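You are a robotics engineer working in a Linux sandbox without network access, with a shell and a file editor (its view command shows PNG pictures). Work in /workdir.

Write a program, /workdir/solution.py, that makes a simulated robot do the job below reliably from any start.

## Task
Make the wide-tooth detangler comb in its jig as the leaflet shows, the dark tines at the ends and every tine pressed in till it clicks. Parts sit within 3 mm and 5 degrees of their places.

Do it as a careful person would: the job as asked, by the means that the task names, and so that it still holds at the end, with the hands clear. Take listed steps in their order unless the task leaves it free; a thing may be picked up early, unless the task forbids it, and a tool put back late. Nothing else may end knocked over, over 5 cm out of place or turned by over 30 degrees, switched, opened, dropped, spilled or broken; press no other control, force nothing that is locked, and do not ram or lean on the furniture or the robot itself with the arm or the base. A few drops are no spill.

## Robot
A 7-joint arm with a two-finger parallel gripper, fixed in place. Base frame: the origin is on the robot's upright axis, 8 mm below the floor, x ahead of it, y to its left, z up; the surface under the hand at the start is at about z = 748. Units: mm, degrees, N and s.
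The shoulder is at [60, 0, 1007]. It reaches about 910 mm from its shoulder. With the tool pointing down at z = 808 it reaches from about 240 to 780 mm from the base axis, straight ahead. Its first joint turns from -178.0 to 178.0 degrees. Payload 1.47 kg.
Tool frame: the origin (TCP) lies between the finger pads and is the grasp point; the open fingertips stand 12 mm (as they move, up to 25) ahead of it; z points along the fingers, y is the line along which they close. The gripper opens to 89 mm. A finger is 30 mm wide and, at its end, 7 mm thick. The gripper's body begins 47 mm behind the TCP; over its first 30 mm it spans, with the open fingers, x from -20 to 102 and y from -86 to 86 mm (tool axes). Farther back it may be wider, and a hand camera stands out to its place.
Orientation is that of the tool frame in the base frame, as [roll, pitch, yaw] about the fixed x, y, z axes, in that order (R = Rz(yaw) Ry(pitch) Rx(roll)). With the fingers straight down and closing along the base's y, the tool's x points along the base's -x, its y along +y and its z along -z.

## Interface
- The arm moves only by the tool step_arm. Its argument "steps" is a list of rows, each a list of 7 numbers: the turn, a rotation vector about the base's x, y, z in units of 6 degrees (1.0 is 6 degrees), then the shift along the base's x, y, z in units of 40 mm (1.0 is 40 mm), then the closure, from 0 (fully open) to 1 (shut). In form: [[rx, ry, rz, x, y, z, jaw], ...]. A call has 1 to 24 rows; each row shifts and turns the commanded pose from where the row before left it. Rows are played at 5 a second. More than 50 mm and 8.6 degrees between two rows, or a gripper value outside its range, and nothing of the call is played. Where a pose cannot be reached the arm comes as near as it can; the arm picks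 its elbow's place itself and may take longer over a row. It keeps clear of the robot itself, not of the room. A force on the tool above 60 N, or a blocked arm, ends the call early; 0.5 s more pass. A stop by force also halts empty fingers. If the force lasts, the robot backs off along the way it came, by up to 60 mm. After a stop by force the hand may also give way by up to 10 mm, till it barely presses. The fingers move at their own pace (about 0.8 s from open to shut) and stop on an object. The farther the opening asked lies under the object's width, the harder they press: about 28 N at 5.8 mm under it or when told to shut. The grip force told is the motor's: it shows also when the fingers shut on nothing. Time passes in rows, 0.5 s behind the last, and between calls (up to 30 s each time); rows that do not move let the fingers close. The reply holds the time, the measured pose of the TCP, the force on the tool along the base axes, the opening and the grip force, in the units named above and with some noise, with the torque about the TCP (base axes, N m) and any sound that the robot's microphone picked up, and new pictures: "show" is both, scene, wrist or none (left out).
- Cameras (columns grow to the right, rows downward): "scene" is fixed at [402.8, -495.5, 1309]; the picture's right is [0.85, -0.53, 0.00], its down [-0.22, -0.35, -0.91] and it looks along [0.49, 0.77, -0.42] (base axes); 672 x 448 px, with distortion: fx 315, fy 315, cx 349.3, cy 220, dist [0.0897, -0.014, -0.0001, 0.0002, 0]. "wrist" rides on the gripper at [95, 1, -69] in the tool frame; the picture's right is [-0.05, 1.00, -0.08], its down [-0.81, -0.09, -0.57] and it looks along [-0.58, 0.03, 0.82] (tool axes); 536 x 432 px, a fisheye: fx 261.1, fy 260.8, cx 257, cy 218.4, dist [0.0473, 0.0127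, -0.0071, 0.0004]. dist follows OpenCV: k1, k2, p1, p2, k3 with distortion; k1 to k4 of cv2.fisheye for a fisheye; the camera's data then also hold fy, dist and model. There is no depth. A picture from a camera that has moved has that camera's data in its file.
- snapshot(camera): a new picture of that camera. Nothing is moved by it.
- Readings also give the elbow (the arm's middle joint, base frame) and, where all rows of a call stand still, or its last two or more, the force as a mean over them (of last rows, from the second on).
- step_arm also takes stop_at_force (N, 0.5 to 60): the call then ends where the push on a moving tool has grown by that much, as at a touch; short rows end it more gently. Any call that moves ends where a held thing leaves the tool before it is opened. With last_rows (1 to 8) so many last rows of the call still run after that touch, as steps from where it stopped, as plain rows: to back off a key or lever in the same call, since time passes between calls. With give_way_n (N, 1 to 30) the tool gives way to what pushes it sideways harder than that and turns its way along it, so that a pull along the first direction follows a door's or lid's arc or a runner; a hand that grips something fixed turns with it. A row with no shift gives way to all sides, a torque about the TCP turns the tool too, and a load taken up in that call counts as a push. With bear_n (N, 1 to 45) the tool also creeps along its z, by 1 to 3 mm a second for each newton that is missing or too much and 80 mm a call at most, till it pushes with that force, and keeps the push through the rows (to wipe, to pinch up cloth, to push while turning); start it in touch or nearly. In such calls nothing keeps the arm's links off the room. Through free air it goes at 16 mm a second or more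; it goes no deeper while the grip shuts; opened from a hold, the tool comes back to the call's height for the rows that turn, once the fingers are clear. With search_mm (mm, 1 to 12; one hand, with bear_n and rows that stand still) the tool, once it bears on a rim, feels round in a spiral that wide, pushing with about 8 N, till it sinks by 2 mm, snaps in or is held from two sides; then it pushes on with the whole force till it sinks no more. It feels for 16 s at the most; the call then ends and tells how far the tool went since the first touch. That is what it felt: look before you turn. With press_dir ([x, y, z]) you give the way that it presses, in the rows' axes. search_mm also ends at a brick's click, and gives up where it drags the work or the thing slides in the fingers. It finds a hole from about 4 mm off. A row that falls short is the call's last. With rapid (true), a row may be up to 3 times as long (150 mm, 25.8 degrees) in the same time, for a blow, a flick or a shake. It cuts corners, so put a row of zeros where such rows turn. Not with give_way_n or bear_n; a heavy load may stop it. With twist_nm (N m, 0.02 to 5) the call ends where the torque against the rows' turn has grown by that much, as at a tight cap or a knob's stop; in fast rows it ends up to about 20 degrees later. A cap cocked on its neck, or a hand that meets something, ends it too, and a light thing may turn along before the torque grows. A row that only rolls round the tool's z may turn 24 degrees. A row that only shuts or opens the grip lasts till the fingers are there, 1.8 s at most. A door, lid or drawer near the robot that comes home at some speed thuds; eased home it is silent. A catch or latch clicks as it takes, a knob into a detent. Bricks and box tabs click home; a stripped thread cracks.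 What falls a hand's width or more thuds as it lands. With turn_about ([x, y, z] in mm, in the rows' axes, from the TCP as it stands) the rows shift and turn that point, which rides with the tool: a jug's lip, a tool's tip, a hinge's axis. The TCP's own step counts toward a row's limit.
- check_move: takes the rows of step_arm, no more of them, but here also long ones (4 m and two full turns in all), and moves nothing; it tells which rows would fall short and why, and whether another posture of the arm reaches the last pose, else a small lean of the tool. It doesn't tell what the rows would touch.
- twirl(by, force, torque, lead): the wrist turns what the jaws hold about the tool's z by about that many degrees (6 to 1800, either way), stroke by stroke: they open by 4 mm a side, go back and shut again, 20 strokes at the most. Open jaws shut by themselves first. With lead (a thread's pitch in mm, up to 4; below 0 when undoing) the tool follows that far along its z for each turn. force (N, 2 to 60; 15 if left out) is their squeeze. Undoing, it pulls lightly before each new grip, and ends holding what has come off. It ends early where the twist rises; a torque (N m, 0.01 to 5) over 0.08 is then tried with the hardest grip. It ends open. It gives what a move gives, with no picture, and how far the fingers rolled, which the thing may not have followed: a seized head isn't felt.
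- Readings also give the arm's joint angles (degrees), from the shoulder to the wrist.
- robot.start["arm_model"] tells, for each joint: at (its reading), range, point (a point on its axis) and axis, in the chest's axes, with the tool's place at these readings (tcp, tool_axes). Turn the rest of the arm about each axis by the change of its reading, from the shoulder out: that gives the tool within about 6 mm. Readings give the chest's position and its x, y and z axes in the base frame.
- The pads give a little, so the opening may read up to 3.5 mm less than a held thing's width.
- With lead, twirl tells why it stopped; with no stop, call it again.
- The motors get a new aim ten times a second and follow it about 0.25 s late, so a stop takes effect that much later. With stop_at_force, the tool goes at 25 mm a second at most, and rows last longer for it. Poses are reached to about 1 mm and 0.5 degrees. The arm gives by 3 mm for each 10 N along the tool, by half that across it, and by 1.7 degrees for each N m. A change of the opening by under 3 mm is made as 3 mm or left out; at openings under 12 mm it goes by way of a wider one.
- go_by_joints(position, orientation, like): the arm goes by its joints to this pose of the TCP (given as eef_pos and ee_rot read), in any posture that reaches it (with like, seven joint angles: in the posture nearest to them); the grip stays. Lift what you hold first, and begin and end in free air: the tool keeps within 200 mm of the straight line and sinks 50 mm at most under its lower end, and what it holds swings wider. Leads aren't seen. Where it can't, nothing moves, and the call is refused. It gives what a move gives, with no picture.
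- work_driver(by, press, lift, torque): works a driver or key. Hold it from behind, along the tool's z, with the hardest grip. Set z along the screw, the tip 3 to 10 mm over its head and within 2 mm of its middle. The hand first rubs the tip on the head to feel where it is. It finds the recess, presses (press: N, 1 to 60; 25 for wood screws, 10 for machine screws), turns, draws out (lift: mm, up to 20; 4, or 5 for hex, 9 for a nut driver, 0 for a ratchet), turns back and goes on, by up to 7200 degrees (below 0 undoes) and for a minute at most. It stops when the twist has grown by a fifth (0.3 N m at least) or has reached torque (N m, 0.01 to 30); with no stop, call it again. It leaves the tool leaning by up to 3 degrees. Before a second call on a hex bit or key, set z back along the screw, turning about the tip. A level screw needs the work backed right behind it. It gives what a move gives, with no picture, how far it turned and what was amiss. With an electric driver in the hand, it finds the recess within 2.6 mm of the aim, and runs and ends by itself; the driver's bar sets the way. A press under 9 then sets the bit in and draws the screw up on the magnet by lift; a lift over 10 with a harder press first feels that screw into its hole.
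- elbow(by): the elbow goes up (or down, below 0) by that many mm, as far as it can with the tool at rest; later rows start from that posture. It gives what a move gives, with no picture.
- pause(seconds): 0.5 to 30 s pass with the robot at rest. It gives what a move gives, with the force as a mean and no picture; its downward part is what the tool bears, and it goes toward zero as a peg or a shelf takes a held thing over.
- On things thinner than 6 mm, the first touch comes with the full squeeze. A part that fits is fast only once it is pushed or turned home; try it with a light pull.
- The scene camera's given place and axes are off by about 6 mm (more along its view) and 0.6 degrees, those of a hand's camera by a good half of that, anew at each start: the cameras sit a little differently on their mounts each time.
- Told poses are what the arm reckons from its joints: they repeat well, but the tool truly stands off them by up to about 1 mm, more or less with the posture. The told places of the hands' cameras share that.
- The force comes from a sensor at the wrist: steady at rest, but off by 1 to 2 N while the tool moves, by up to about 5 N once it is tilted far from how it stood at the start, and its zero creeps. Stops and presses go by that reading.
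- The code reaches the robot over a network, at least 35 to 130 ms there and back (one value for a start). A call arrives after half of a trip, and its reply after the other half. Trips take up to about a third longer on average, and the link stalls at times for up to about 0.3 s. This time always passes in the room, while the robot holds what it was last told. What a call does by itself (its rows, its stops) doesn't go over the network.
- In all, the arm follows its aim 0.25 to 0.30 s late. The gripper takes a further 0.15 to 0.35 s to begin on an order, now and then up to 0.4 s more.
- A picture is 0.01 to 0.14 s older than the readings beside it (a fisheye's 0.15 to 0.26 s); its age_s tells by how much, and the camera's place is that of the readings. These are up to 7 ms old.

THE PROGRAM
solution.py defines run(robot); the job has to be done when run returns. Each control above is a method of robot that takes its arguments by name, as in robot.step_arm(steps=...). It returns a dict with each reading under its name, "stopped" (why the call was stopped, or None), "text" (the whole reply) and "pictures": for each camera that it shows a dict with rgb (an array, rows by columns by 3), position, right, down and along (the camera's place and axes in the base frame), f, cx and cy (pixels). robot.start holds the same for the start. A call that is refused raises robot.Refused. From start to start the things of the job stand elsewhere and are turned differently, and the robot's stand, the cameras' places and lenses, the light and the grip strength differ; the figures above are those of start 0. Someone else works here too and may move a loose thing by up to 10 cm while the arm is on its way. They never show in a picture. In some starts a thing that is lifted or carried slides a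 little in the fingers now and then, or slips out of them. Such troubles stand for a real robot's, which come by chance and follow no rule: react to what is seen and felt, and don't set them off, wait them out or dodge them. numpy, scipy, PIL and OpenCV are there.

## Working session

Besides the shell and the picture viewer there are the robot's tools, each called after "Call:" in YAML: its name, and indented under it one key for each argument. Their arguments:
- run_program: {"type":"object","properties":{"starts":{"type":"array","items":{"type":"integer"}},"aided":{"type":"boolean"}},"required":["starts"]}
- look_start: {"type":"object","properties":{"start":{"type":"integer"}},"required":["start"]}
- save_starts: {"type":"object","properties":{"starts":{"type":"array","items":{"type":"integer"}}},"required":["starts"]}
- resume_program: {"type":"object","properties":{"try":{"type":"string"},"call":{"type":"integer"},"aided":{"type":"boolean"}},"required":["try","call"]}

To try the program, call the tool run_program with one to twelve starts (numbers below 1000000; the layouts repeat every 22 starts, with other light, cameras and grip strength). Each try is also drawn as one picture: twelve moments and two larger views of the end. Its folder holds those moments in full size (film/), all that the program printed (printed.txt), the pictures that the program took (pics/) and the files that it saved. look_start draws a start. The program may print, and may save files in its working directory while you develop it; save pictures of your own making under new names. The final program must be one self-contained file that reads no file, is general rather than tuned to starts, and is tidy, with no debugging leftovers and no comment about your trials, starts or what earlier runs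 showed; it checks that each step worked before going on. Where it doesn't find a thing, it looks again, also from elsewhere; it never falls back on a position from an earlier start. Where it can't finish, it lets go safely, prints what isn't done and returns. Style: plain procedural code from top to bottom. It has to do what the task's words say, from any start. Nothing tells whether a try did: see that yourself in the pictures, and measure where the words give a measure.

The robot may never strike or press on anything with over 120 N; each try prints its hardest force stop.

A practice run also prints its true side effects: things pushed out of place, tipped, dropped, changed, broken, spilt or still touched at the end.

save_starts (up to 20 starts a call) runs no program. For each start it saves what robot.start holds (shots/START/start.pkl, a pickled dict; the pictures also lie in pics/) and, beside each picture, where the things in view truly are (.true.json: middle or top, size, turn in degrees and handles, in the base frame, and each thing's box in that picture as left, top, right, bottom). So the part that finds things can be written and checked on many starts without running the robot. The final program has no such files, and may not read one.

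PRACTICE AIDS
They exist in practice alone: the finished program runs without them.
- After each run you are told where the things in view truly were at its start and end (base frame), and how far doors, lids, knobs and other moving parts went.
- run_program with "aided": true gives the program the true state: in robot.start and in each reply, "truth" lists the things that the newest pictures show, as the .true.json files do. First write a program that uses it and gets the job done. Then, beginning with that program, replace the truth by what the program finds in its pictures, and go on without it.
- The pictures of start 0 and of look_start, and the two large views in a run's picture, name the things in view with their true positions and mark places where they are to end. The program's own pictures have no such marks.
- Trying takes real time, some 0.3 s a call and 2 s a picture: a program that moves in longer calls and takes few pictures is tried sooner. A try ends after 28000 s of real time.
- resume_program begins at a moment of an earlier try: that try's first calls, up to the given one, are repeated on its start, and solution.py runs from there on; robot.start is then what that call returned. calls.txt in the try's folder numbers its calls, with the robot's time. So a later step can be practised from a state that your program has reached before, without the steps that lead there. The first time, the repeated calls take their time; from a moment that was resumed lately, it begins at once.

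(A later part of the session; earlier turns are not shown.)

```bash
cd /workdir && cat src/26_held.py src/40_motion.py src/50_plan.py
```

```text
def measure_foot(pic, mount, size, foot, axis):
    """Where the held tine's foot shows against the table: mm beside and below the expected place, or None.

    The foot and the tine's upward axis are given in the tool frame.
    """
    step, side = 0.15, np.array([0.0, 1.0, 0.0])
    below, beside = np.arange(-22, 22, step), np.arange(-33, 34) * step
    points = foot - below[:, None, None] * axis + beside[None, :, None] * side
    colours, _ = sample(pic, mount, pic["tcp"] + points @ pic["tool"].T)
    blue = colours[..., 2] / pic["ground"][2]
    middle = blue[:, abs(beside) < 1.3].mean(1)
    reach = round(1.5 / step)
    rise_at = np.convolve(middle, np.r_[np.ones(reach), 0, -np.ones(reach)] / reach, "same")
    rise_at[:4 * reach] = rise_at[-2 * reach:] = 0
    end = rise_at.argmax()
    note("foot edge", rise_at[end])  # dev
    if rise_at[end] < 0.06:
        return None
    across = blue[end - 3 * reach:end - reach].mean(0)
    centres = np.arange(-1.5, 1.5, 0.05)
    rim = np.linspace(0.1, 1.1, 6)
    contrast = sum(np.interp(centres[:, None] + sign * (PEG_RADIUS * size + rim), beside, across)
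                   - np.interp(centres[:, None] + sign * (PEG_RADIUS * size - rim), beside, across) for sign in (-1, 1))
    return centres[contrast.sum(1).argmax()], below[end]


# ---------------------------------------------------------------- moving the arm

def tool_axes(heading, tilt=0.0, lean=0.0):
    """Tool pointing down with its camera looking toward the heading.

    Tilt swings the fingertips forward (the camera sinks), lean swings them to the left.
    """
    return turn(UP * heading) @ turn([lean, 0, 0]) @ turn([0, -tilt, 0]) @ np.diag([-1.0, 1.0, -1.0])


def heading_of(tool):
    return angle_of(tool[:, 1]) - 90.0


def azimuth_of(point):
    return angle_of(point - SHOULDER)


def stretch(tcp, tool):
    """Distance from the shoulder to the wrist that a pose asks for."""
    offset = (SHOULDER - tcp) @ tool
    return np.hypot(offset[2] + WRIST_BACK, np.hypot(offset[0], offset[1]) - WRIST_SIDE)


def within_reach(tcp, tool, span=ARM_SPAN):
    """The point, drawn toward the robot on its level as far as the arm needs."""
    for _ in range(200):
        if stretch(tcp, tool) <= span:
            break
        tcp = tcp - 2.0 * unit(azimuth_of(tcp))
    return tcp


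def play(job, rows, **options):
    """Plays rows of (turn in degrees, shift in mm) at the present jaw setting."""
    steps = [[*map(float, np.asarray(spin) / 6), *map(float, np.asarray(shift) / 40), job.jaw] for spin, shift in rows]
    for first in range(0, len(steps), 24):
        take_reading(job, job.robot.step_arm(steps=steps[first:first + 24], **options))
        if job.reply["stopped"] or "stopped in row" in job.reply["text"] or "out of reach" in job.reply["text"]:
            return False
    return True


def take_reading(job, reply):
    job.reply = reply
    job.tcp, job.tool = pose_of(reply)
    job.force = np.array(reply.get("mean force", reply["force"]))
    job.sounds += str(reply.get("heard", ""))
    dev_reply(job, reply)  # dev


def rest(job, rows=2, **options):
    play(job, [(np.zeros(3), np.zeros(3))] * rows, **options)


def set_gap(job, gap):
    job.jaw = float(np.clip(1 - gap / FULL_GAP, 0, 1))
    rest(job)


def path_rows(job, tcp, tool, pace):
    """Rows to a pose: a straight line kept within reach, the wrist rolling the way that it has room for."""
    heading = heading_of(job.tool)
    roll = job.reply["joint angles"][6] + wrap(azimuth_of(tcp) - azimuth_of(job.tcp))
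    swing = wrap(heading_of(tool) - heading)
    if abs(swing) > 15:
        swing = roll - wrap(roll - swing)
    upright = turn(-UP * heading) @ job.tool
    tipping = rotvec_of(turn(-UP * (heading + swing)) @ tool @ upright.T)
    count = int(max(np.linalg.norm(tcp - job.tcp) / pace, np.hypot(np.linalg.norm(tipping), swing) / 7.5)) + 1
    inmost = min(330.0, *(np.linalg.norm((end - SHOULDER)[:2]) for end in (job.tcp, tcp)))
    span = max(ARM_SPAN, stretch(job.tcp, job.tool), stretch(tcp, tool)) + 1
    poses = [(job.tcp, job.tool)]
    for share in np.arange(1, count + 1) / count:
        axes = turn(UP * (heading + swing * share)) @ turn(tipping * share) @ upright
        point = job.tcp + (tcp - job.tcp) * share
        point = point + unit(azimuth_of(point)) * max(0.0, inmost - np.linalg.norm((point - SHOULDER)[:2]))
        poses.append((within_reach(point, axes, span), axes))
    return [(rotvec_of(b[1] @ a[1].T), b[0] - a[0]) for a, b in zip(poses, poses[1:])]


def move(job, tcp, tool=None, pace=35.0, **options):
    """Moves to a pose at pace mm a row; False if the move ended early."""
    return play(job, path_rows(job, tcp, job.tool if tool is None else tool, pace), **options)


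def settle(job, point, target, tool, tolerance=0.3):
    """Brings a point that rides with the tool over a target, correcting for the play in the joints."""
    for _ in range(4):
        move(job, target - tool @ point, tool, pace=12)
        error = job.tcp + job.tool @ point - target
        if np.linalg.norm(error * [1, 1, 0.3]) < tolerance and np.linalg.norm(rotvec_of(job.tool @ tool.T)) < 0.4:
            break
    note("settle", _, error)  # dev


def travel_height(job):
    """Height of the TCP at which a held tine passes over the comb."""
    return job.fixture[2] + 80 * job.size + 66


def rise(job, height=None):
    height = travel_height(job) if height is None else height
    if job.tcp[2] < height - 5:
        move(job, within_reach(np.array([*job.tcp[:2], height]), job.tool), pace=20)


def travel(job, tcp, tool, height=None):
    """Goes up to a safe height, across and down to a pose."""
    height = travel_height(job) if height is None else height
    rise(job, height)
    over = within_reach(np.array([*tcp[:2], max(height, tcp[2])]), tool)
    if not move(job, over, tool) and not move(job, over, tool):
        rise(job, LOOKOUT_HEIGHT)
        straighten_posture(job)
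        if not move(job, over, tool):
            raise Trouble("the arm can't get to " + str(np.round(over)))
    if np.linalg.norm(over - tcp) > 3:
        move(job, tcp, tool, pace=20)


def look(job):
    rest(job, show="wrist")
    dev_pic(job)  # dev
    return picture_of(job.reply, "wrist", job.mount)


def view_pose(target, heading, tilt, distance):
    """A pose from which the hand camera has the target in the free part of its picture."""
    tool = tool_axes(heading, tilt)
    return within_reach(target - tool @ (CAMERA + distance * VIEW_RAY), tool, ARM_SPAN - 8), tool


def look_at(job, target, heading, tilt, distance):
    travel(job, *view_pose(target, heading, tilt, distance))
    return look(job)


def straighten_posture(job):
    """Brings the elbow over the line from the shoulder to the hand, where the joints have most room."""
    azimuth = azimuth_of(job.tcp)
    tool = tool_axes(azimuth + 90)
    position, orientation = within_reach(job.tcp, tool), Rotation.from_matrix(tool).as_euler("xyz", degrees=True)
    try:
        take_reading(job, job.robot.go_by_joints(position=position.tolist(), orientation=orientation.tolist(),
                                                 like=[float(azimuth), 0, 0, 100, 0, 80, 90]))
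    except job.robot.Refused as refusal:
        print("keeping the arm's posture:", refusal)


# ---------------------------------------------------------------- choosing grips

def room_for_hand(job, tcp, tool, gap, spared):
    """Least distance in mm of the hand from the table and from standing things, except one at the spared point."""
    half = gap / 2
    hand = np.vstack([box_points((-15, 15), (-half - 7, half + 7), (0, FINGERTIP)),
                      box_points((-17, 17), (-half - 19, half + 19), (-25, -3), 10),
                      box_points((-17, 17), (-half - 44, half + 44), (-47, -35), 12),
                      box_points((-38, 38), (-54, 54), (-90, -47), 20),
                      box_points((40, 110), (-24, 24), (-60, -47), 12),
                      box_points((-75, -38), (-30, 30), (-130, -75), 20)]) @ tool.T + tcp
    tops = np.vstack([job.standing, *[tine.foot + UP * TINE_LENGTH[tine.kind] * job.size
                                      for tine in job.racked + job.fitted]])
    tops = tops[(np.linalg.norm((tops - spared)[:, :2], axis=1) > 8) & (np.linalg.norm(tops - tcp, axis=1) < 220)]
    offsets = hand[:, None] - tops
    offsets[..., 2] = np.maximum(offsets[..., 2], 0)
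    return np.linalg.norm(offsets, axis=-1).min(initial=50) - 5


def awkwardness(job, tcp, tool):
    """Cost of a pose for the wrist's roll and for coming near the leaflet behind the jig."""
    roll = abs(wrap(heading_of(tool) - azimuth_of(tcp) - 180))
    camera = tcp + tool @ [112, 0, -47] - at(job.fixture, 0, 0, 0)
    behind = -camera @ unit(job.fixture[3] + 90) - 0.35 * camera[2]
    return 2.0 * max(0.0, roll - 155) + max(0.0, behind - 95)


def tine_grip(job, tine):
    """The most upright grip (cost, TCP, heading, tilt) of a racked tine that the arm reaches with room to lift."""
    grips = []
    for heading in job.fixture[3] + np.arange(-180.0, 180.0, 10.0):
        for tilt in np.arange(0.0, 34.0, 2.0):
            tool = tool_axes(heading, tilt)
            tcp = tine.foot + UP * (TINE_FREE + 0.1 * tilt) - tool @ TINE_GRIP
            if stretch(tcp + 40 * UP, tool) <= ARM_SPAN:
                crowding = 4 * max(0.0, 8 - room_for_hand(job, tcp, tool, 22, tine.foot))
                cost = tilt + 0.12 * abs(heading - job.fixture[3]) + crowding + awkwardness(job, tcp, tool)
                grips.append((cost, tcp, heading, tilt))
                break
    if not grips:
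        raise Trouble("a tine is out of reach")
    return min(grips, key=lambda grip: grip[0])


def spine_pose(job, spine, about, tilt, lean=0.0):
    """The pose that grips a spine; about is 0 with the camera over the handle, 180 with it over the holes."""
    tool = tool_axes(spine[3] + about, tilt, lean)
    depth = SPINE_HEIGHT * job.size - 8.5 - 0.25 * abs(tilt) - 0.2 * abs(lean)
    return spine[:3] + SPINE_GRIP * spine_axis(spine) - depth * UP - FINGERTIP * tool[:, 2], tool


def spine_grip(job, spine):
    """The handiest grip (about, tilt, lean) that serves both where the spine lies and in the jig."""
    grips = []
    for about in (0, 180):
        for tilt in np.arange(-20.0, 21.0, 4.0):
            for lean in np.arange(-16.0, 17.0, 4.0):
                poses = spine_pose(job, spine, about, tilt, lean), spine_pose(job, job.seat, about, tilt)
                if all(stretch(tcp + 40 * UP, tool) <= ARM_SPAN for tcp, tool in poses):
                    crowding = sum(4 * max(0.0, 8 - room_for_hand(job, *pose, 32, spine[:3])) for pose in poses)
                    cost = abs(tilt) + 2 * abs(lean) + crowding + sum(awkwardness(job, *pose) for pose in poses)
                    grips.append((cost + about / 60, about, tilt, lean))
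    if not grips:
        raise Trouble("the spine is out of reach")
    note("spine grip", min(grips))  # dev
    return min(grips)[1:]
```

```bash
cd /workdir && cat src/60_survey.py src/70_spine.py src/80_tines.py src/90_run.py
```

```text
# ---------------------------------------------------------------- the jig and the racks

def find_fixture(job):
    """Finds the fixture, looking from elsewhere if need be; returns it with the picture that shows its screws."""
    pics = [picture_of(job.reply, camera, job.mount) for camera in ("scene", "wrist")]
    rise(job, LOOKOUT_HEIGHT)
    if abs(job.reply["joint angles"][2]) > 20:
        straighten_posture(job)
    for lookout in (None, 15, -25, -65, 50):
        if lookout is not None:
            point = np.array([*(SHOULDER + 400 * unit(lookout))[:2], LOOKOUT_HEIGHT])
            travel(job, point, tool_axes(lookout + 80, -10), LOOKOUT_HEIGHT)
            rest(job, show="both")
            pics = [picture_of(job.reply, camera, job.mount) for camera in ("wrist", "scene")]
        for middle, angle in (guess for pic in pics for guess in guess_fixture(pic, job.mount)):
            angle = azimuth_of(middle) + (angle - azimuth_of(middle)) % 180
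            for swing, distance in ((0, 380), (50, 340)):
                travel(job, *view_pose(middle + 30 * unit(angle + 90), angle + swing, -12, distance), LOOKOUT_HEIGHT)
                close_up = look(job)
                fixture = match_screws(close_up, job.mount, middle, angle)
                if fixture is not None:
                    return fixture, close_up
    raise Trouble("the jig wasn't found")


def survey(job):
    """Measures the fixture and the camera's mounting from all sides, and sees which tine stands where."""
    fixture, pic = find_fixture(job)
    pics = [pic]
    job.mount, job.fixture, errors = fit_fixture(pics, job.mount, fixture)
    job.size = job.fixture[4]
    azimuth = azimuth_of(job.fixture[:3])
    for swing, tilt, along, distance in ((40, -15, 0, 280), (45, 15, 150, 260), (100, 0, 150, 240), (160, -10, 0, 260),
                                         (280, -10, 60, 250), (220, 15, -130, 280), (100, 0, -190, 250)):
        pics.append(look_at(job, at(job.fixture, along, 0, 0), azimuth + swing, tilt, distance))
        job.mount, job.fixture, errors = fit_fixture(pics, job.mount, job.fixture)
    note("survey", job.mount, job.fixture, len(errors), np.median(errors))  # dev
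    if len(errors) < 16 or np.median(errors) > 0.8:
        raise Trouble("the jig couldn't be measured")
    job.fixture = facing_lettering(pics, job.mount, job.fixture)
    job.size = job.fixture[4]
    job.seat = np.array([*at(job.fixture, 0, 0, (JIG_FLOOR + SPINE_HEIGHT) * job.size), job.fixture[3], 0.0])
    feet = np.array([at(job.fixture, end * RACK_ALONG, slot * job.size, (RACK_TOP - PEG_LENGTH) * job.size)
                     for end in (1, -1) for slot in RACK_SLOTS])
    tines = [SimpleNamespace(foot=foot, kind=standing_kind(pics, job.mount, job.size, foot)) for foot in feet]
    job.racked = [tine for tine in tines if tine.kind]
    note("racked", [t.kind for t in tines])  # dev
    standing = standing_things(pics, job.mount, job.fixture)
    job.standing = standing[np.linalg.norm((standing[:, None] - feet)[..., :2], axis=-1).min(1) > 18]
    return pics


# ---------------------------------------------------------------- the spine

def spine_in(job, pic):
    """The spine as this picture shows it, or None."""
    for middle, angle in guess_spines(pic, job.mount, job.fixture):
        top = on_level(pic, job.mount, middle, job.fixture[2] + SPINE_HEIGHT * job.size)
        spine = match_holes(pic, job.mount, job.size, top, angle)
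        if spine is not None:
            return fit_spine([pic], job.mount, job.size, spine, np.array([5, 5, 3, 5, 0.3]))[0]
    return None


def find_spine(job, pics):
    """Looks closely wherever the pictures hint at the spine, then round about the fixture."""
    angle, tried = job.fixture[3], []
    lookouts = ((0, 120), (-250, 120), (250, 120), (0, 280), (0, 0))
    wider = (look_at(job, at(job.fixture, along, front, 0), angle, -12, 400) for along, front in lookouts)
    for batch in (pics, wider):
        for pic in batch:
            for middle, _ in guess_spines(pic, job.mount, job.fixture):
                visits = sum(np.linalg.norm(middle - earlier) < 50 for earlier in tried)
                if visits < 2 and (middle - job.fixture[:3]) @ unit(angle + 90) > -150:
                    tried.append(middle)
                    spine = spine_in(job, look_near(job, middle, 60 * visits))
                    if spine is not None:
                        return spine
    raise Trouble("the spine wasn't found with its holes up")


def look_near(job, target, swing=0.0):
    """A picture of a place on the table from above, taken clear of the leaflet."""
    front = unit(job.fixture[3] + 90)
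    target = target + front * max(0.0, -40 - (target - job.fixture[:3]) @ front)
    return look_at(job, target, job.fixture[3] - swing, -8, 270)


def take_spine(job, spine):
    """Grips the spine if it still lies there; returns the grip, or None."""
    about, tilt, lean = spine_grip(job, spine)
    tcp, tool = spine_pose(job, spine, about, tilt, lean)
    set_gap(job, 50)
    travel(job, within_reach(tcp + 70 * UP, tool), tool)
    spine, seen = fit_spine([look(job)], job.mount, job.size, spine, np.array([2, 2, 0.5, 2, 0.1]))
    note("over spine", spine, seen, dev_true(job, spine[:3], "spine"))  # dev
    if seen < 4:
        return None
    set_gap(job, 32)
    tcp, tool = spine_pose(job, spine, about, tilt, lean)
    move(job, tcp + 25 * UP, tool, pace=15)
    if not move(job, tcp, tool, pace=5, stop_at_force=6):
        return None
    set_gap(job, 0)
    note("spine gap", job.reply["finger_gap"], SPINE_WIDTH * job.size)  # dev
    if not holds(job, SPINE_WIDTH):
        set_gap(job, 32)
        return None
    return SimpleNamespace(about=about, tilt=tilt)


def holds(job, width):
    return abs(job.reply["finger_gap"] - width * job.size) < 0.12 * width * job.size


def held_spine(job, grip):
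    """Measures the spine in the hand by its holes; None if they aren't where the grip should have them."""
    tcp, tool = spine_pose(job, job.seat, grip.about, grip.tilt)
    pic = look(job)
    carry = job.tool @ tool.T
    axis = carry @ spine_axis(job.seat)
    spine = np.array([*(job.tcp + carry @ (job.seat[:3] - tcp)), angle_of(axis), np.degrees(np.arcsin(axis[2]))])
    first = spine  # dev
    for within in (6.0, 2.0):
        spine, seen = fit_spine([pic], job.mount, job.size, spine, np.array([2, 2, 1, 0.5, 1]), within=within)
    note("held spine", (spine - first)[:3] @ turn(UP * first[3]), (spine - first)[3:], seen, dev_true(job, spine[:3] - 9.2 * job.size * UP, "spine"))  # dev
    return spine if seen >= 3 else None


def seat_spine(job, grip):
    """Carries the held spine to the jig, lowers it between the rails and lets go."""
    tcp, tool = spine_pose(job, job.seat, grip.about, grip.tilt)
    travel(job, tcp + 25 * UP, tool, job.fixture[2] + 70 * job.size + 50)
    if not holds(job, SPINE_WIDTH):
        return
    spine = held_spine(job, grip)
    if spine is None:
        middle = (job.seat[:3] - tcp) @ tool
    else:
        middle = (spine[:3] - job.tcp) @ job.tool
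        tool = turn(UP * wrap(job.seat[3] - spine[3])) @ turn(unit(spine[3] + 90) * spine[4]) @ job.tool
    for along, front in ((0, 0), (1, 0), (-1, 0), (0, 0.9), (0, -0.9)):
        target = job.seat[:3] + along * unit(job.seat[3]) + front * unit(job.seat[3] + 90)
        settle(job, middle, target + 8 * UP, tool)
        move(job, job.tcp - 20 * UP, pace=1.5, stop_at_force=6)
        proud = (job.tcp + job.tool @ middle - target)[2]
        note("spine down", proud, job.force)  # dev
        if proud < 2.2:
            break
    set_gap(job, 32)


def is_seated(job, spine):
    off = (spine[:3] - job.seat[:3]) @ turn(UP * job.seat[3])
    note("spine off", off, wrap(spine[3] - job.seat[3]), spine[4])  # dev
    return np.all(abs(off) < [2.2, 1.6, 2.2]) and abs(wrap(spine[3] - job.seat[3])) < 1.2


def place_spine(job, pics):
    for _ in range(8):
        spine = find_spine(job, pics)
        if is_seated(job, spine):
            job.spine = spine
            return
        grip = take_spine(job, spine)
        if grip is not None:
            seat_spine(job, grip)
        rise(job)
        set_gap(job, FULL_GAP)
        pics = [look(job)]
    raise Trouble("the spine wouldn't go into the jig")


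# ---------------------------------------------------------------- the tines

def take_racked_tine(job, kind):
    """Draws the handiest tine of this kind out of its rack; returns how it is held, or None."""
    grips = [(tine_grip(job, tine), tine) for tine in job.racked if tine.kind == kind]
    (cost, tcp, heading, tilt), tine = min(grips, key=lambda pair: pair[0][0])
    note("TAKE", kind, tine.foot, "cost", cost, "heading", heading - job.fixture[3], "tilt", tilt)  # dev
    tool = tool_axes(heading, tilt)
    job.jaw = 1 - 22 / FULL_GAP
    travel(job, tcp + 40 * UP, tool)
    move(job, tcp + 3 * UP, tool, pace=5, stop_at_force=6)
    settle(job, np.zeros(3), tcp, tool, 0.45)
    set_gap(job, 0)
    job.racked = [other for other in job.racked if other is not tine]
    held = SimpleNamespace(kind=kind, tilt=tilt, foot=(tine.foot - job.tcp) @ job.tool * [1, 0, 1], axis=UP @ tool)
    note("gap", job.reply["finger_gap"], TINE_WIDTH[kind] * job.size, job.force, job.reply["finger_force"])  # dev
    move(job, job.tcp + 20 * UP, pace=5)
    return held if holds(job, TINE_WIDTH[kind]) else None


def press_in(job, foot, hole):
    """Presses the held tine into the hole in small steps, yielding sideways; returns how deep it got.

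    It stops at the click, where the tine stands on the rim, or where it slides in the fingers.
    """
    rest(job)
    unloaded = job.force
    job.sounds = ""
    move(job, job.tcp - 14 * UP, pace=1.0, stop_at_force=4)
    aim = job.tcp.copy()
    inward = -unit(azimuth_of(job.tcp))
    for _ in range(24):
        push = job.force - unloaded
        depth = (hole - job.tcp - job.tool @ foot)[2]
        note("   press", -(hole - job.tcp - job.tool @ foot) @ turn(UP * job.fixture[3]), push @ turn(UP * job.fixture[3]), job.sounds)  # dev
        if "snap" in job.sounds or depth > PEG_LENGTH * job.size + 4 or push[2] > (42 if depth > 1.8 else 14):
            break
        # The arm gives under load, and outward as it does; the aim leads it by as much.
        step = 2.0 * (0.25 * inward - UP) + np.clip(0.2 * push * [1, 1, 0], -0.8, 0.8)
        play(job, [(np.zeros(3), step)])
        aim += step
    play(job, [(np.zeros(3), (job.tcp - aim) / 2)] * 2)
    note("   eased", job.force - unloaded)  # dev
    return depth


def insert_tine(job, held, index):
    """Brings the held tine to its hole and presses it in; True if it clicked."""
    angle = job.fixture[3]
    tool = tool_axes(angle, held.tilt)
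    hole = hole_places(job.spine, job.size)[index]
    travel(job, hole + 48 * unit(angle + 90) - 12 * unit(angle) + 16 * UP - tool @ held.foot, tool)
    pic = look(job)
    if not holds(job, TINE_WIDTH[held.kind]):
        return False
    spine, seen = fit_spine([pic], job.mount, job.size, job.seat, np.array([1, 1, 0.2, 0.2, 0.01]), range(index, 8))
    note("holes", (spine - job.seat)[:3] @ turn(UP * angle), (spine - job.seat)[3], seen)  # dev
    job.spine = spine
    hole = hole_places(spine, job.size)[index]
    seen = measure_foot(pic, job.mount, job.size, held.foot, held.axis)
    note("foot", np.array(seen), dev_true(job, job.tcp + job.tool @ (held.foot + held.axis * TINE_LENGTH[held.kind] * job.size / 2)))  # dev
    foot = held.foot
    if seen is not None:
        ray = job.tcp + job.tool @ foot - pic["position"]
        forward = 1.6 - seen[1] * (ray @ unit(angle)) / -ray[2]
        foot = foot + [0, seen[0], 0] + forward * unit(angle) @ job.tool
        note("forward", forward)  # dev
    move(job, hole - 2 * unit(angle) + 10 * UP - tool @ foot, tool, pace=15)
    settle(job, foot, hole + 3 * UP, tool, 0.25)
    press_in(job, foot, hole)
    clicked = "snap" in job.sounds
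    set_gap(job, 22)
    return clicked


def fit_tine(job, index):
    kind = HOLE_KINDS[index]
    held = take_racked_tine(job, kind)
    ok = held is not None and insert_tine(job, held, index)
    note("RESULT", index, ok)  # dev
    foot = hole_places(job.spine, job.size)[index] - UP * PEG_LENGTH * job.size
    job.fitted.append(SimpleNamespace(foot=foot, kind=kind))


# ---------------------------------------------------------------- the job

def run(robot):
    job = SimpleNamespace(robot=robot, jaw=0.0, mount=np.zeros(6), sounds="", fixture=None, spine=None, fitted=[])
    take_reading(job, robot.start)
    try:
        place_spine(job, survey(job))
        for index in range(len(HOLES)):
            fit_tine(job, index)
        rise(job)
        look_at(job, job.seat[:3], job.fixture[3], 0, 300)
    except Trouble as trouble:
        print("not done:", trouble)
```

```bash
cd /workdir && cat runs/010_start0/log.txt | cut -c1-170
```

```text
[19] survey [ 2.02  0.09  1.33 -0.65  0.05 -0.27] [600.44 218.61 747.46  89.84   1.  ] 44 0.18
[19] racked ['light', 'dark', 'light', 'light', 'dark', 'light', 'light', 'light']
[21] spine off [56.23 96.27 -6.24] 149.6 -0.05
[21] spine grip (46.639287025639, 0, 0.0, 0.0)
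[25] over spine [ 504.45  275.37  767.79 -120.63   -0.08] 8 ('true', array([ 0.55, -0.2 , -8.79]), 0)
[29] spine gap 15.2 15.19
[33] held spine [0.87 0.51 0.04] [-0.33  0.15] 5 ('true', array([-1.52, -0.14,  0.14]), 1)
[37] settle 3 [-0.69 -0.37 -0.51]
[38] spine down 1.19 [ 0.3 -0.1  0.6]
[44] spine off [-0.01  0.06  1.28] 0.2 -0.11
[44] TAKE dark [659.84  18.44 753.21] cost 6.08 heading 30.0 tilt 0.0
[49] settle 1 [ 0.23  0.13 -0.11]
[50] gap 10.3 10.29 [ 0.16 -0.41  0.46] 28.3
[53] ODD 98.5 ['heard: thud', 'stopped in row 6: the held thing left the tool; the commanded pose is now the measured one'] [33.0, 22.8, -17.2, 100.7, 7.6, 57.4, 91.1] 0.
[56] RESULT 0 False
[56] TAKE light [619.86  18.56 753.21] cost 4.8 heading 40.0 tilt 0.0
[64] settle 3 [ 0.09 -0.73 -0.31]
[65] gap 8.7 8.69 [ 0.35 -0.16  0.43] 27.5
[70] holes [0.11 0.06 0.57] 0.07 7
[70] foot edge 0.37
[70] foot [-0.15  1.7 ] ('true', array([-0.52, -0.01,  0.74]), 1)
[70] forward 0.11
[75] settle 3 [ 0.2  -0.15 -0.44]
[77]    press [-0.06 -0.5  -1.12] [0.56 0.03 1.53] 
[78]    press [-0.08 -0.48 -1.11] [ 1.46 -0.47  2.83] 
[79]    press [-0.08 -0.47 -1.61] [ 0.66 -0.67  4.73] 
[80]    press [ 0.1  -0.47 -2.29] [-0.04  0.43  7.33] 
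[81]    press [ 0.1  -0.57 -2.59] [-0.74  1.63  9.73] 
[82]    press [-0.11 -0.72 -4.07] [-0.64  1.03 10.33] 
[83]    press [-0.13 -0.71 -4.35] [ 0.16  0.43 11.13] 
[84]    press [-0.04 -0.61 -4.44] [-0.44  1.53 14.13] 
[85]    press [-0.16 -0.66 -4.82] [-0.24  0.03 16.23] 
[86]    press [ 0.22 -0.66 -5.  ] [-0.84  0.93 18.13] 
[87]    press [ 0.21 -0.85 -5.48] [-0.24  0.63 20.23] 
[88]    press [  0.12  -0.66 -10.4 ] [ 0.57 -2.27 15.93] snap
[89]    eased [1.37 1.66 1.33]
[90] RESULT 1 True
[90] TAKE light [579.89  18.67 753.21] cost 4.8 heading 40.0 tilt 0.0
[98] settle 3 [ 0.06  0.26 -0.51]
[99] gap 8.7 8.69 [ 0.4   0.22 -0.05] 27.8
[102] ODD 160.4 ['heard: thud', 'stopped in row 7: the held thing left the tool; the commanded pose is now the measured one'] [34.8, 18.4, -12.7, 106.3, 4.9, 55.9, 103.2]
[105] RESULT 2 False
[105] TAKE light [539.92  18.78 753.21] cost 0.0 heading 0.0 tilt 0.0
[113] settle 3 [-0.5  -0.28  0.39]
[114] gap 8.7 8.69 [0.41 0.07 0.22] 27.7
[119] holes [0.47 0.13 0.22] 0.15 5
[119] foot edge 0.35
[119] foot [0.3  1.25] ('true', array([-0.17, -0.14,  0.16]), 0)
[119] forward 0.52
[124] settle 3 [-0.02  0.42  0.7 ]
[126]    press [ 0.32 -0.18 -1.  ] [ 0.12 -0.11  1.6 ] 
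[127]    press [ 0.39 -0.07 -1.07] [ 0.52 -0.11  3.2 ] 
[128]    press [ 0.19 -0.05 -2.07] [0.42 0.59 4.9 ] 
[129]    press [ 0.39 -0.35 -2.57] [-0.48  0.19  6.5 ] 
[130]    press [ 0.07 -0.03 -3.76] [ 0.32 -0.11  7.5 ] 
[131]    press [ 0.16 -0.03 -4.14] [-0.18  0.89  9.5 ] 
[132]    press [ 0.37 -0.13 -4.86] [-1.89  1.78 12.5 ] 
[133]    press [ 0.44 -0.19 -5.12] [-0.58  1.09 13.1 ] 
[134]    press [ 0.14  0.13 -9.32] [ 1.13 -2.51  9.7 ] snap
[135]    eased [2.21 1.32 0.3 ]
[136] RESULT 3 True
[136] TAKE light [581.01 418.67 753.21] cost 9.6 heading 80.0 tilt 0.0
[144] settle 3 [-0.28 -0.17 -0.51]
[145] gap 8.7 8.69 [ 0.12 -0.27  0.17] 27.6
[150] holes [ 0.34 -0.27  0.17] 0.23 4
[150] foot edge 0.4
[150] foot [-0.35  2.45] ('true', array([ 0.27,  0.46, -1.22]), 1)
[150] forward -0.53
[155] settle 3 [-0.65 -0.99 -0.46]
[157]    press [-0.99 -0.15 -0.26] [0.12 0.1  1.17] 
[158]    press [-1.11  0.08 -0.25] [ 0.02 -0.2   3.17] 
[159]    press [-0.72  0.1  -1.03] [-0.18  0.1   4.77] 
[160]    press [-0.82 -0.   -2.23] [-0.28  0.4   5.57] 
[161]    press [-0.94  0.11 -2.72] [0.12 0.3  7.57] 
[162]    press [-0.74 -0.07 -3.42] [-0.68  0.3   9.97] 
[163]    press [-0.66 -0.07 -3.8 ] [-0.88  1.2  11.97] 
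[164]    press [-0.88 -0.15 -7.79] [ 1.23 -2.3   7.37] snap
[165]    eased [ 2.2   1.62 -0.03]
[166] RESULT 4 True
[166] TAKE light [541.04 418.78 753.21] cost 0.0 heading 0.0 tilt 0.0
[172] settle 1 [-0.22  0.02 -0.11]
[173] gap 8.7 8.69 [ 0.38 -0.54  0.02] 28.0
[178] holes [0.49 0.15 0.08] 0.11 3
[178] foot edge 0.43
[178] foot [0.05 1.85] ('true', array([-0.48,  0.24,  0.46]), 0)
[178] forward -0.03
[183] settle 3 [-0.77  0.91  0.44]
[185]    press [ 0.61  0.18 -0.56] [-0.02  0.22  1.48] 
[186]    press [ 0.48  0.14 -0.73] [0.48 0.52 3.58] 
[187]    press [ 0.58  0.14 -1.43] [-0.02 -0.18  4.98] 
[188]    press [ 0.76 -0.16 -1.82] [-0.42  0.62  6.78] 
[189]    press [ 0.65  0.07 -2.4 ] [-0.02  1.02  9.18] 
[190]    press [ 0.55 -0.02 -3.4 ] [-0.22  0.42 10.08] 
[191]    press [ 0.43  0.01 -3.59] [ 0.38  0.42 11.68] 
[192]    press [ 0.72  0.21 -4.27] [-0.22  1.72 14.58] 
[193]    press [ 0.7   0.06 -4.65] [ 0.48  0.22 15.78] 
[194]    press [ 0.5   0.16 -5.05] [-0.02  1.22 18.48] 
[195]    press [ 0.5   0.06 -9.55] [ 0.49 -2.18 14.78] snap
[196]    eased [1.98 1.78 1.88]
[197] RESULT 5 True
[197] TAKE light [660.96 418.44 753.21] cost 17.65 heading 0.0 tilt 8.0
[202] settle 0 [-0.02  0.2  -0.39]
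[203] gap 8.7 8.69 [ 0.46  0.03 -0.18] 27.3
[208] holes [ 1.   -0.19  0.08] 0.07 2
[208] foot edge 0.43
[208] foot [-0.15  1.25] ('true', array([ 0.02,  0.12, -0.29]), 1)
[208] forward 0.22
[213] settle 3 [-0.52 -0.17 -0.25]
[215]    press [ 0.11 -0.08 -0.93] [-0.26  0.38  1.35] 
[216]    press [ 0.11 -0.06 -1.03] [-0.96 -0.12  3.35] 
[217]    press [ 0.09 -0.23 -1.31] [-0.36 -0.32  5.05] 
[218]    press [ 0.08 -0.13 -2.09] [-0.56  0.68  7.15] 
[219]    press [ 0.06 -0.09 -2.56] [-0.46  1.08  9.55] 
[220]    press [ 0.06 -0.08 -3.66] [-1.06  0.68  9.95] 
[221]    press [-0.06 -0.06 -3.84] [-0.46  0.68 11.55] 
[222]    press [ 0.03 -0.14 -4.22] [-0.96  1.68 14.15] 
[223]    press [ 0.01 -0.2  -4.29] [-0.26  0.18 15.25] 
[224]    press [ 0.21  0.   -4.99] [-0.76  1.38 18.05] 
[225]    press [-0.31  0.2  -9.47] [ 0.65 -2.32 13.75] snap
[226]    eased [ 2.12  0.94 -0.15]
[227] RESULT 6 True
[227] TAKE dark [620.98 418.55 753.21] cost 0.0 heading 0.0 tilt 0.0
[233] settle 1 [-0.06 -0.25 -0.51]
[234] gap 10.3 10.29 [ 0.55 -0.15 -0.15] 27.3
[239] holes [ 0.5  -0.22  0.02] 0.0 1
[239] foot edge 0.5
[239] foot [-0.25  1.85] ('true', array([-0.34,  0.21, -0.16]), 0)
[239] forward -0.03
[244] settle 3 [ 0.77 -0.03 -0.64]
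[246]    press [ 0.07 -0.67 -0.74] [-0.2   0.18  1.43] 
[247]    press [ 0.04 -0.64 -1.01] [ 0.6  -0.12  2.73] 
[248]    press [ 0.14 -0.34 -1.91] [-0.1  -0.42  4.63] 
[249]    press [ 0.14 -0.43 -3.21] [-0.1   0.38  6.43] 
[250]    press [ 0.21 -0.41 -3.57] [0.5  0.38 8.13] 
[251]    press [ 0.11 -0.59 -4.07] [-0.    1.18 10.13] 
[252]    press [ 0.01 -0.52 -4.87] [-0.3   1.28 12.33] 
[253]    press [ 0.02 -0.57 -5.07] [-0.2   0.78 13.43] 
[254]    press [ 0.32 -0.57 -8.87] [-0.2  -1.72 10.93] snap
[255]    eased [0.32 0.1  2.63]
[256] RESULT 7 True
```

```bash
cd /workdir && cat src/20_find.py src/22_marks.py src/24_parts.py
```

```text
# ---------------------------------------------------------------- finding things in pictures

def bar_kernel(length, width, margin, angle, step, offset=0.0):
    """Weights that compare a bar with its border; offset shifts the bar across its length."""
    grid = level_grid(np.zeros(3), np.hypot(length / 2 + margin, abs(offset) + width / 2 + margin), step)
    outside = np.maximum(abs(grid @ unit(angle)) - length / 2, abs(grid @ unit(angle + 90) - offset) - width / 2)
    inner, border = outside <= 0, (outside > margin / 3) & (outside <= margin)
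    return (inner / inner.sum() - border / border.sum()).astype(np.float32)


def best_places(scores, grid, angles, count, apart):
    """The best few (score, point, angle) of one score map per angle, some way apart."""
    best, which = np.max(scores, 0), np.argmax(scores, 0)
    places = []
    for _ in range(count):
        cell = np.unravel_index(best.argmax(), best.shape)
        places.append((best[cell], grid[cell], angles[which[cell]]))
        best[np.linalg.norm(grid - grid[cell], axis=-1) < apart] = -1
    return places


def guess_fixture(pic, mount):
    """Likely places (middle, angle) of the dark jig with a rack across each end."""
    step = 5.0
    grid = level_grid(np.array([SHOULDER[0], 0.0, TABLE_GUESS + 8]), 1000, step)
    colours, shown = sample(pic, mount, grid)
    light = np.log(colours.max(-1) * shown + 8)
    around = cv2.morphologyEx(light, cv2.MORPH_CLOSE, cv2.getStructuringElement(cv2.MORPH_ELLIPSE, (19, 19)))
    dark = cv2.GaussianBlur(np.clip((around - light - 0.15) / 0.35, 0, 1) * shown, (0, 0), 1.0)
    angles = np.arange(0.0, 180.0, 3.0)
    scores = []
    for angle in angles:
        jig = cv2.filter2D(dark, -1, bar_kernel(250, 45, 30, angle, step))
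        rack = cv2.dilate(cv2.filter2D(dark, -1, bar_kernel(180, 30, 30, angle + 90, step)), np.ones((5, 5)))
        shift = np.round(unit(angle)[1::-1] * RACK_ALONG / step).astype(int)
        parts = np.clip([jig, np.roll(rack, shift, (0, 1)), np.roll(rack, -shift, (0, 1))], 0.02, 1)
        scores.append(np.cbrt(parts.prod(0)))
    places = best_places(scores, grid - 8 * UP, angles, 2, 100)
    return [(middle, angle) for score, middle, angle in places if score > 0.5]


def disc_scores(pic, mount, grid, radius, bright):
    """How well a bright disc (a screw) or a dark one (a hole) fits at each point of a level grid."""
    step = np.linalg.norm(grid[0, 1] - grid[0, 0])
    colours, shown = sample(pic, mount, grid)
    if bright:
        slot = cv2.getStructuringElement(cv2.MORPH_ELLIPSE, (2 * round(1 / step) + 1,) * 2)
        image = cv2.morphologyEx(100 * np.log(colours.mean(-1) + 15), cv2.MORPH_CLOSE, slot)
    else:
        image = -colours[..., 0]
    image = image.astype(float)
    distance = np.linalg.norm(level_grid(np.zeros(3), radius + 2, step), axis=-1)
    window = (distance <= radius + 2) / np.sum(distance <= radius + 2)
    shape = np.clip(radius - distance, -0.6, 0.6)
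    shape -= np.sum(shape * window)
    shape /= np.sqrt(np.sum(shape**2 * window))
    spread = cv2.filter2D(image**2, -1, window) - cv2.filter2D(image, -1, window)**2
    scores = cv2.filter2D(image, -1, shape * window) / np.sqrt(np.maximum(spread, 0) + 40)
    return scores * (cv2.filter2D(shown.astype(float), -1, window) > 0.99)


def measure_disc(pic, mount, point, radius, bright, within):
    """Middle of the disc that lies within so many mm of the point, on its level; None if there is none."""
    ray = point - pic["position"]
    if -ray[2] < 0.5 * np.linalg.norm(ray):
        return None
    grid = level_grid(point, within + radius + 2.5, 0.25)
    scores = disc_scores(pic, mount, grid, radius, bright)
    distance = np.linalg.norm(grid - point, axis=-1)
    scores[distance > within + 0.5] = 0
    cell = np.unravel_index(scores.argmax(), scores.shape)
    if scores[cell] < 0.62 or distance[cell] > within:
        return None
    weights = np.maximum(scores - scores[cell] + 0.08, 0) * (np.linalg.norm(grid - grid[cell], axis=-1) < 2)
    return np.tensordot(weights, grid) / weights.sum()


def all_discs(pic, mount, centre, half, radius, bright):
    """Middles of everything like such a disc on the level of the centre."""
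    grid = level_grid(centre, half, 0.8)
    scores = disc_scores(pic, mount, grid, radius, bright)
    return grid[(scores > 0.5) & (scores == cv2.dilate(scores, np.ones((7, 7))))]


def on_level(pic, mount, points, height):
    """The points moved along their lines of sight to another height."""
    origin = camera_pose(pic, mount)[0]
    return origin + (points - origin) * ((height - origin[2]) / (points[..., 2] - origin[2]))[..., None]


def at(fixture, along, front, height):
    """A point given along the jig, toward its front and over the table."""
    x, y, table, angle, _ = fixture
    return np.array([x, y, table + height]) + along * unit(angle) + front * unit(angle + 90)


def screw_places(fixture):
    size = fixture[4]
    signs = [(a, b) for a in (-1, 1) for b in (-1, 1)]
    jig = [at(fixture, *(JIG_SCREW * [a, b, 1] * size)) for a, b in signs]
    racks = [at(fixture, a * RACK_ALONG, b * RACK_SCREW * size, RACK_SCREW_HEIGHT * size) for a, b in signs]
    return np.array(jig + racks)


def match_screws(pic, mount, middle, angle):
    """The fixture (x, y, table, angle, size) whose screws the picture shows near a guess; None if none."""
    spots = all_discs(pic, mount, middle + 10 * UP, 280, SCREW_RADIUS, True)
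    expected = screw_places([*middle, angle, 1.04])
    best, best_score = None, 4.3
    for table in np.arange(-36, 37, 3.0) + middle[2]:
        low, high = (on_level(pic, mount, spots, table + 1.04 * h) for h in (JIG_SCREW[2], RACK_SCREW_HEIGHT))
        near = [low[np.linalg.norm((low - screw)[:, :2], axis=1) < 55] for screw in expected[:4]]
        for side, starts, ends in ((-1, near[0], near[2]), (1, near[1], near[3])):
            for start, end in ((a, b) for a in starts for b in ends):
                size, direction = np.linalg.norm(end - start) / (2 * JIG_SCREW[0]), angle_of(end - start)
                if not 0.88 < size < 1.22 or abs(wrap(direction - angle)) > 7:
                    continue
                centre = (start + end) / 2 - side * JIG_SCREW[1] * size * unit(direction + 90)
                fixture = np.array([centre[0], centre[1], table, direction, size])
                gaps = [np.linalg.norm(((low if k < 4 else high) - screw)[:, :2], axis=1).min()
                        for k, screw in enumerate(screw_places(fixture))]
                score = np.exp(-np.square(gaps) / 18).sum()
                if score > best_score:
                    best, best_score = fixture, score
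    return best


def fit_fixture(pics, mount, fixture):
    """Refines the fixture and the camera's mounting error together from the screws in all pictures.

    Also returns how far, in pixels, each screw seen lies from the result.
    """
    first = np.concatenate([np.zeros(6), fixture])
    leeway = np.array([3, 3, 3, 0.5, 0.5, 0.5, 30, 30, 10, 10, 0.2])
    values = np.concatenate([mount, fixture])
    for within in (5.0, 2.0):
        sights = []
        for pic in pics:
            for k, screw in enumerate(screw_places(values[6:])):
                spot = measure_disc(pic, values[:6], screw, SCREW_RADIUS * values[10], True, within)
                if spot is not None:
                    sights.append((pic, k, project(pic, values[:6], spot)))

        def misfit(trial):
            screws = screw_places(trial[6:])
            errors = [project(pic, trial[:6], screws[k]) - pixel for pic, k, pixel in sights]
            return np.concatenate([0.3 * (trial - first) / leeway, *errors])

        result = least_squares(misfit, values, loss="soft_l1", f_scale=0.5, x_scale=leeway)
        values = result.x
    return values[:6], values[6:], np.linalg.norm(result.fun[11:].reshape(-1, 2), axis=1)


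def facing_lettering(pics, mount, fixture):
    """The fixture, turned if need be so that HANDLE and TINES lie on its front side."""
    lettering = [(along, front) for along in (*range(-85, -48, 3), *range(28, 53, 3)) for front in (18.5, 20, 21.5)]
    brightness = []
    for sign in (1, -1):
        points = np.array([[at(fixture, *np.array([sign * a, sign * b, JIG_FLOOR]) * fixture[4]) for a, b in lettering]])
        views = [tints(pic, mount, points) for pic in pics]
        brightness.append(np.concatenate([tint[shown] for tint, shown in views]).mean())
    return fixture + [0, 0, 0, 0 if brightness[0] > brightness[1] else 180, 0]


def standing_kind(pics, mount, size, foot):
    """Which tine stands on this foot point: "light", "dark" or None."""
    points = (foot + UP * size * np.arange(18.0, 48.0, 3.0)[:, None])[None]
    views = [tints(pic, mount, points) for pic in pics]
    seen = np.concatenate([tint[shown] for tint, shown in views])
    if len(seen) < 5 or np.median(seen[:, 0] - seen[:, 2]) < 0.1:
        return None
    return "light" if np.median(seen[:, 1]) > -0.95 else "dark"


def standing_things(pics, mount, fixture):
    """Top points of whatever coloured stands about on the table, such as the bottles."""
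    grid = level_grid(at(fixture, 0, 60, 38), 480, 5.0)
    coloured, seen = 0, 0
    for pic in pics:
        tint, shown = tints(pic, mount, grid)
        coloured = coloured + (shown & (np.ptp(tint, axis=-1) > 0.3))
        seen = seen + shown
    return grid[(seen >= 2) & (coloured > 0.8 * seen)] + 25 * UP


def wood_map(pic, mount, points):
    tint, shown = tints(pic, mount, points)
    return (np.clip((tint[..., 0] - tint[..., 1] - 0.1) / 0.1, 0, 1) * shown).astype(np.float32)


def guess_spines(pic, mount, fixture):
    """Places (middle, angle) of wooden bars as long as the spine."""
    step, size = 3.0, fixture[4]
    grid = level_grid(at(fixture, 0, 80, 14 * size), 570, step)
    wood = cv2.GaussianBlur(wood_map(pic, mount, grid), (0, 0), 0.7)
    angles = np.arange(0.0, 180.0, 4.0)
    scores = [cv2.filter2D(wood, -1, bar_kernel(SPINE_LENGTH * size, 16, 27, angle, step)) for angle in angles]
    return [(middle, angle) for score, middle, angle in best_places(scores, grid, angles, 2, 120) if score > 0.35]


def spine_axis(spine):
    """Unit vector from handle to tip of a spine (x, y, z of the middle of its top, angle, slope)."""
    return unit(spine[3]) * np.cos(np.radians(spine[4])) + UP * np.sin(np.radians(spine[4]))


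def hole_places(spine, size):
    return spine[:3] + HOLES[:, None] * size * spine_axis(spine)


def match_holes(pic, mount, size, middle, angle):
    """The spine whose eight holes the picture shows near a guess of its top; None if they don't all show."""
    spots = all_discs(pic, mount, middle, 150, HOLE_RADIUS * size, False)
    spots = spots[abs((spots - middle) @ unit(angle + 90)) < 25]
    best, best_error = None, 1.6
    for first in spots:
        for last in spots:
            ratio = np.linalg.norm(first - last) / ((HOLES[0] - HOLES[-1]) * size)
            if not 0.88 < ratio < 1.3:
                continue
            error = np.linalg.norm(np.linspace(first, last, 8)[:, None] - spots, axis=-1).min(1).max()
            handle = last + (last - first) * np.linspace(0.25, 0.6, 10)[None, :, None]
            if error < best_error and wood_map(pic, mount, handle).mean() > 0.6:
                origin = camera_pose(pic, mount)[0]
                direction = angle_of(first - last)
                centre = origin + (first - origin) / ratio - HOLES[0] * size * unit(direction)
                best, best_error = np.array([*centre, direction, 0.0]), error
    return best


def fit_spine(pics, mount, size, spine, leeway, holes=range(8), within=2.5):
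    """Refines a spine from its open holes, each value within about its leeway; also how many holes were seen."""
    sights = []
    for pic in pics:
        for k in holes:
            spot = measure_disc(pic, mount, hole_places(spine, size)[k], HOLE_RADIUS * size, False, within)
            if spot is not None:
                sights.append((pic, k, project(pic, mount, spot)))

    def misfit(change):
        places = hole_places(spine + change * leeway, size)
        return np.concatenate([0.2 * change, *[project(pic, mount, places[k]) - pixel for pic, k, pixel in sights]])

    return spine + least_squares(misfit, np.zeros(5), loss="soft_l1", f_scale=0.5).x * leeway, len(sights)
```

```bash
cd /workdir && grep -v "  press" runs/010_start9/log.txt | cut -c1-200 | grep -v settle | tail -32; echo; tail -22 runs/010_start9/log.txt | cut -c1-200
```

```text
[180] TAKE light [747.95 -63.87 756.96] cost 7.25 heading 0.0 tilt 0.0
[189] gap 9.2 8.96 [-0.15 -0.34  0.06] 28.3
[194] holes [0.33 0.15 0.2 ] 0.14 4
[194] foot edge 0.3
[194] foot [-1.   1.4] ('true', array([-0.29, -0.41, -0.8 ]), 3)
[194] forward 0.38
[214]    eased [ 3.32 -0.96  0.91]
[215] RESULT 4 True
[215] TAKE light [776.99 -93.08 756.96] cost 10.55 heading -30.0 tilt 2.0
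[221] gap 9.2 8.96 [-0.17 -0.56  0.33] 27.9
[226] holes [0.72 0.22 0.12] 0.11 3
[226] foot edge 0.31
[226] foot [-0.1  0.5] ('true', array([-0.35, -0.11, -0.84]), 2)
[226] forward 1.14
[246]    eased [ 3.08 -0.44  0.84]
[247] RESULT 5 True
[247] TAKE light [ 806.04 -122.28  756.96] cost 14.5 heading -30.0 tilt 10.0
[256] gap 9.2 8.96 [ 0.02 -0.4   0.02] 28.6
[261] holes [ 1.29 -0.09  0.1 ] 0.05 2
[261] foot edge 0.33
[261] foot [-1.3 -0.4] ('true', array([-0.26,  0.52, -0.11]), 3)
[261] forward 2.06
[282]    eased [ 2.29 -1.13  0.96]
[283] RESULT 6 True
[283] TAKE dark [ 835.09 -151.48  756.96] cost 27.2 heading -10.0 tilt 26.0
[290] gap 10.8 10.61 [-0.09 -0.06  0.13] 28.1
[295] holes [0. 0. 0.] 0.0 0
[295] foot edge 0.85
[295] foot [-0.7 -1.6] ('true', array([ 0.34,  0.32, -0.25]), 3)
[295] forward 4.72
[309]    eased [ 0.23 -0.29  2.61]
[310] RESULT 7 False

[279]    press [-0.22 -0.52 -5.98] [-0.74  1.26 21.06] 
[280]    press [-0.3  -0.63 -6.17] [-0.67  0.34 21.96] 
[281]    press [ -0.15  -0.49 -10.07] [ 0.97 -2.7  18.86] snap
[282]    eased [ 2.29 -1.13  0.96]
[283] RESULT 6 True
[283] TAKE dark [ 835.09 -151.48  756.96] cost 27.2 heading -10.0 tilt 26.0
[289] settle 1 [ 0.03  0.21 -0.14]
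[290] gap 10.8 10.61 [-0.09 -0.06  0.13] 28.1
[295] holes [0. 0. 0.] 0.0 0
[295] foot edge 0.85
[295] foot [-0.7 -1.6] ('true', array([ 0.34,  0.32, -0.25]), 3)
[295] forward 4.72
[300] settle 3 [-0.48  0.07 -0.33]
[302]    press [-0.57 -0.32  0.07] [ 0.03 -0.01  0.61] 
[303]    press [-0.71  0.22 -0.29] [-0.25 -0.01  3.21] 
[304]    press [-0.55  0.18 -0.21] [-0.61  0.62  5.81] 
[305]    press [-0.33 -0.1  -0.27] [-0.82  1.54  8.21] 
[306]    press [-0.38 -0.16 -0.18] [ 0.24 -0.37  9.91] 
[307]    press [-0.37 -0.09 -0.24] [-0.54  0.97 12.61] 
[308]    press [-0.36 -0.38 -0.19] [-0.33  0.34 14.81] 
[309]    eased [ 0.23 -0.29  2.61]
[310] RESULT 7 False
```

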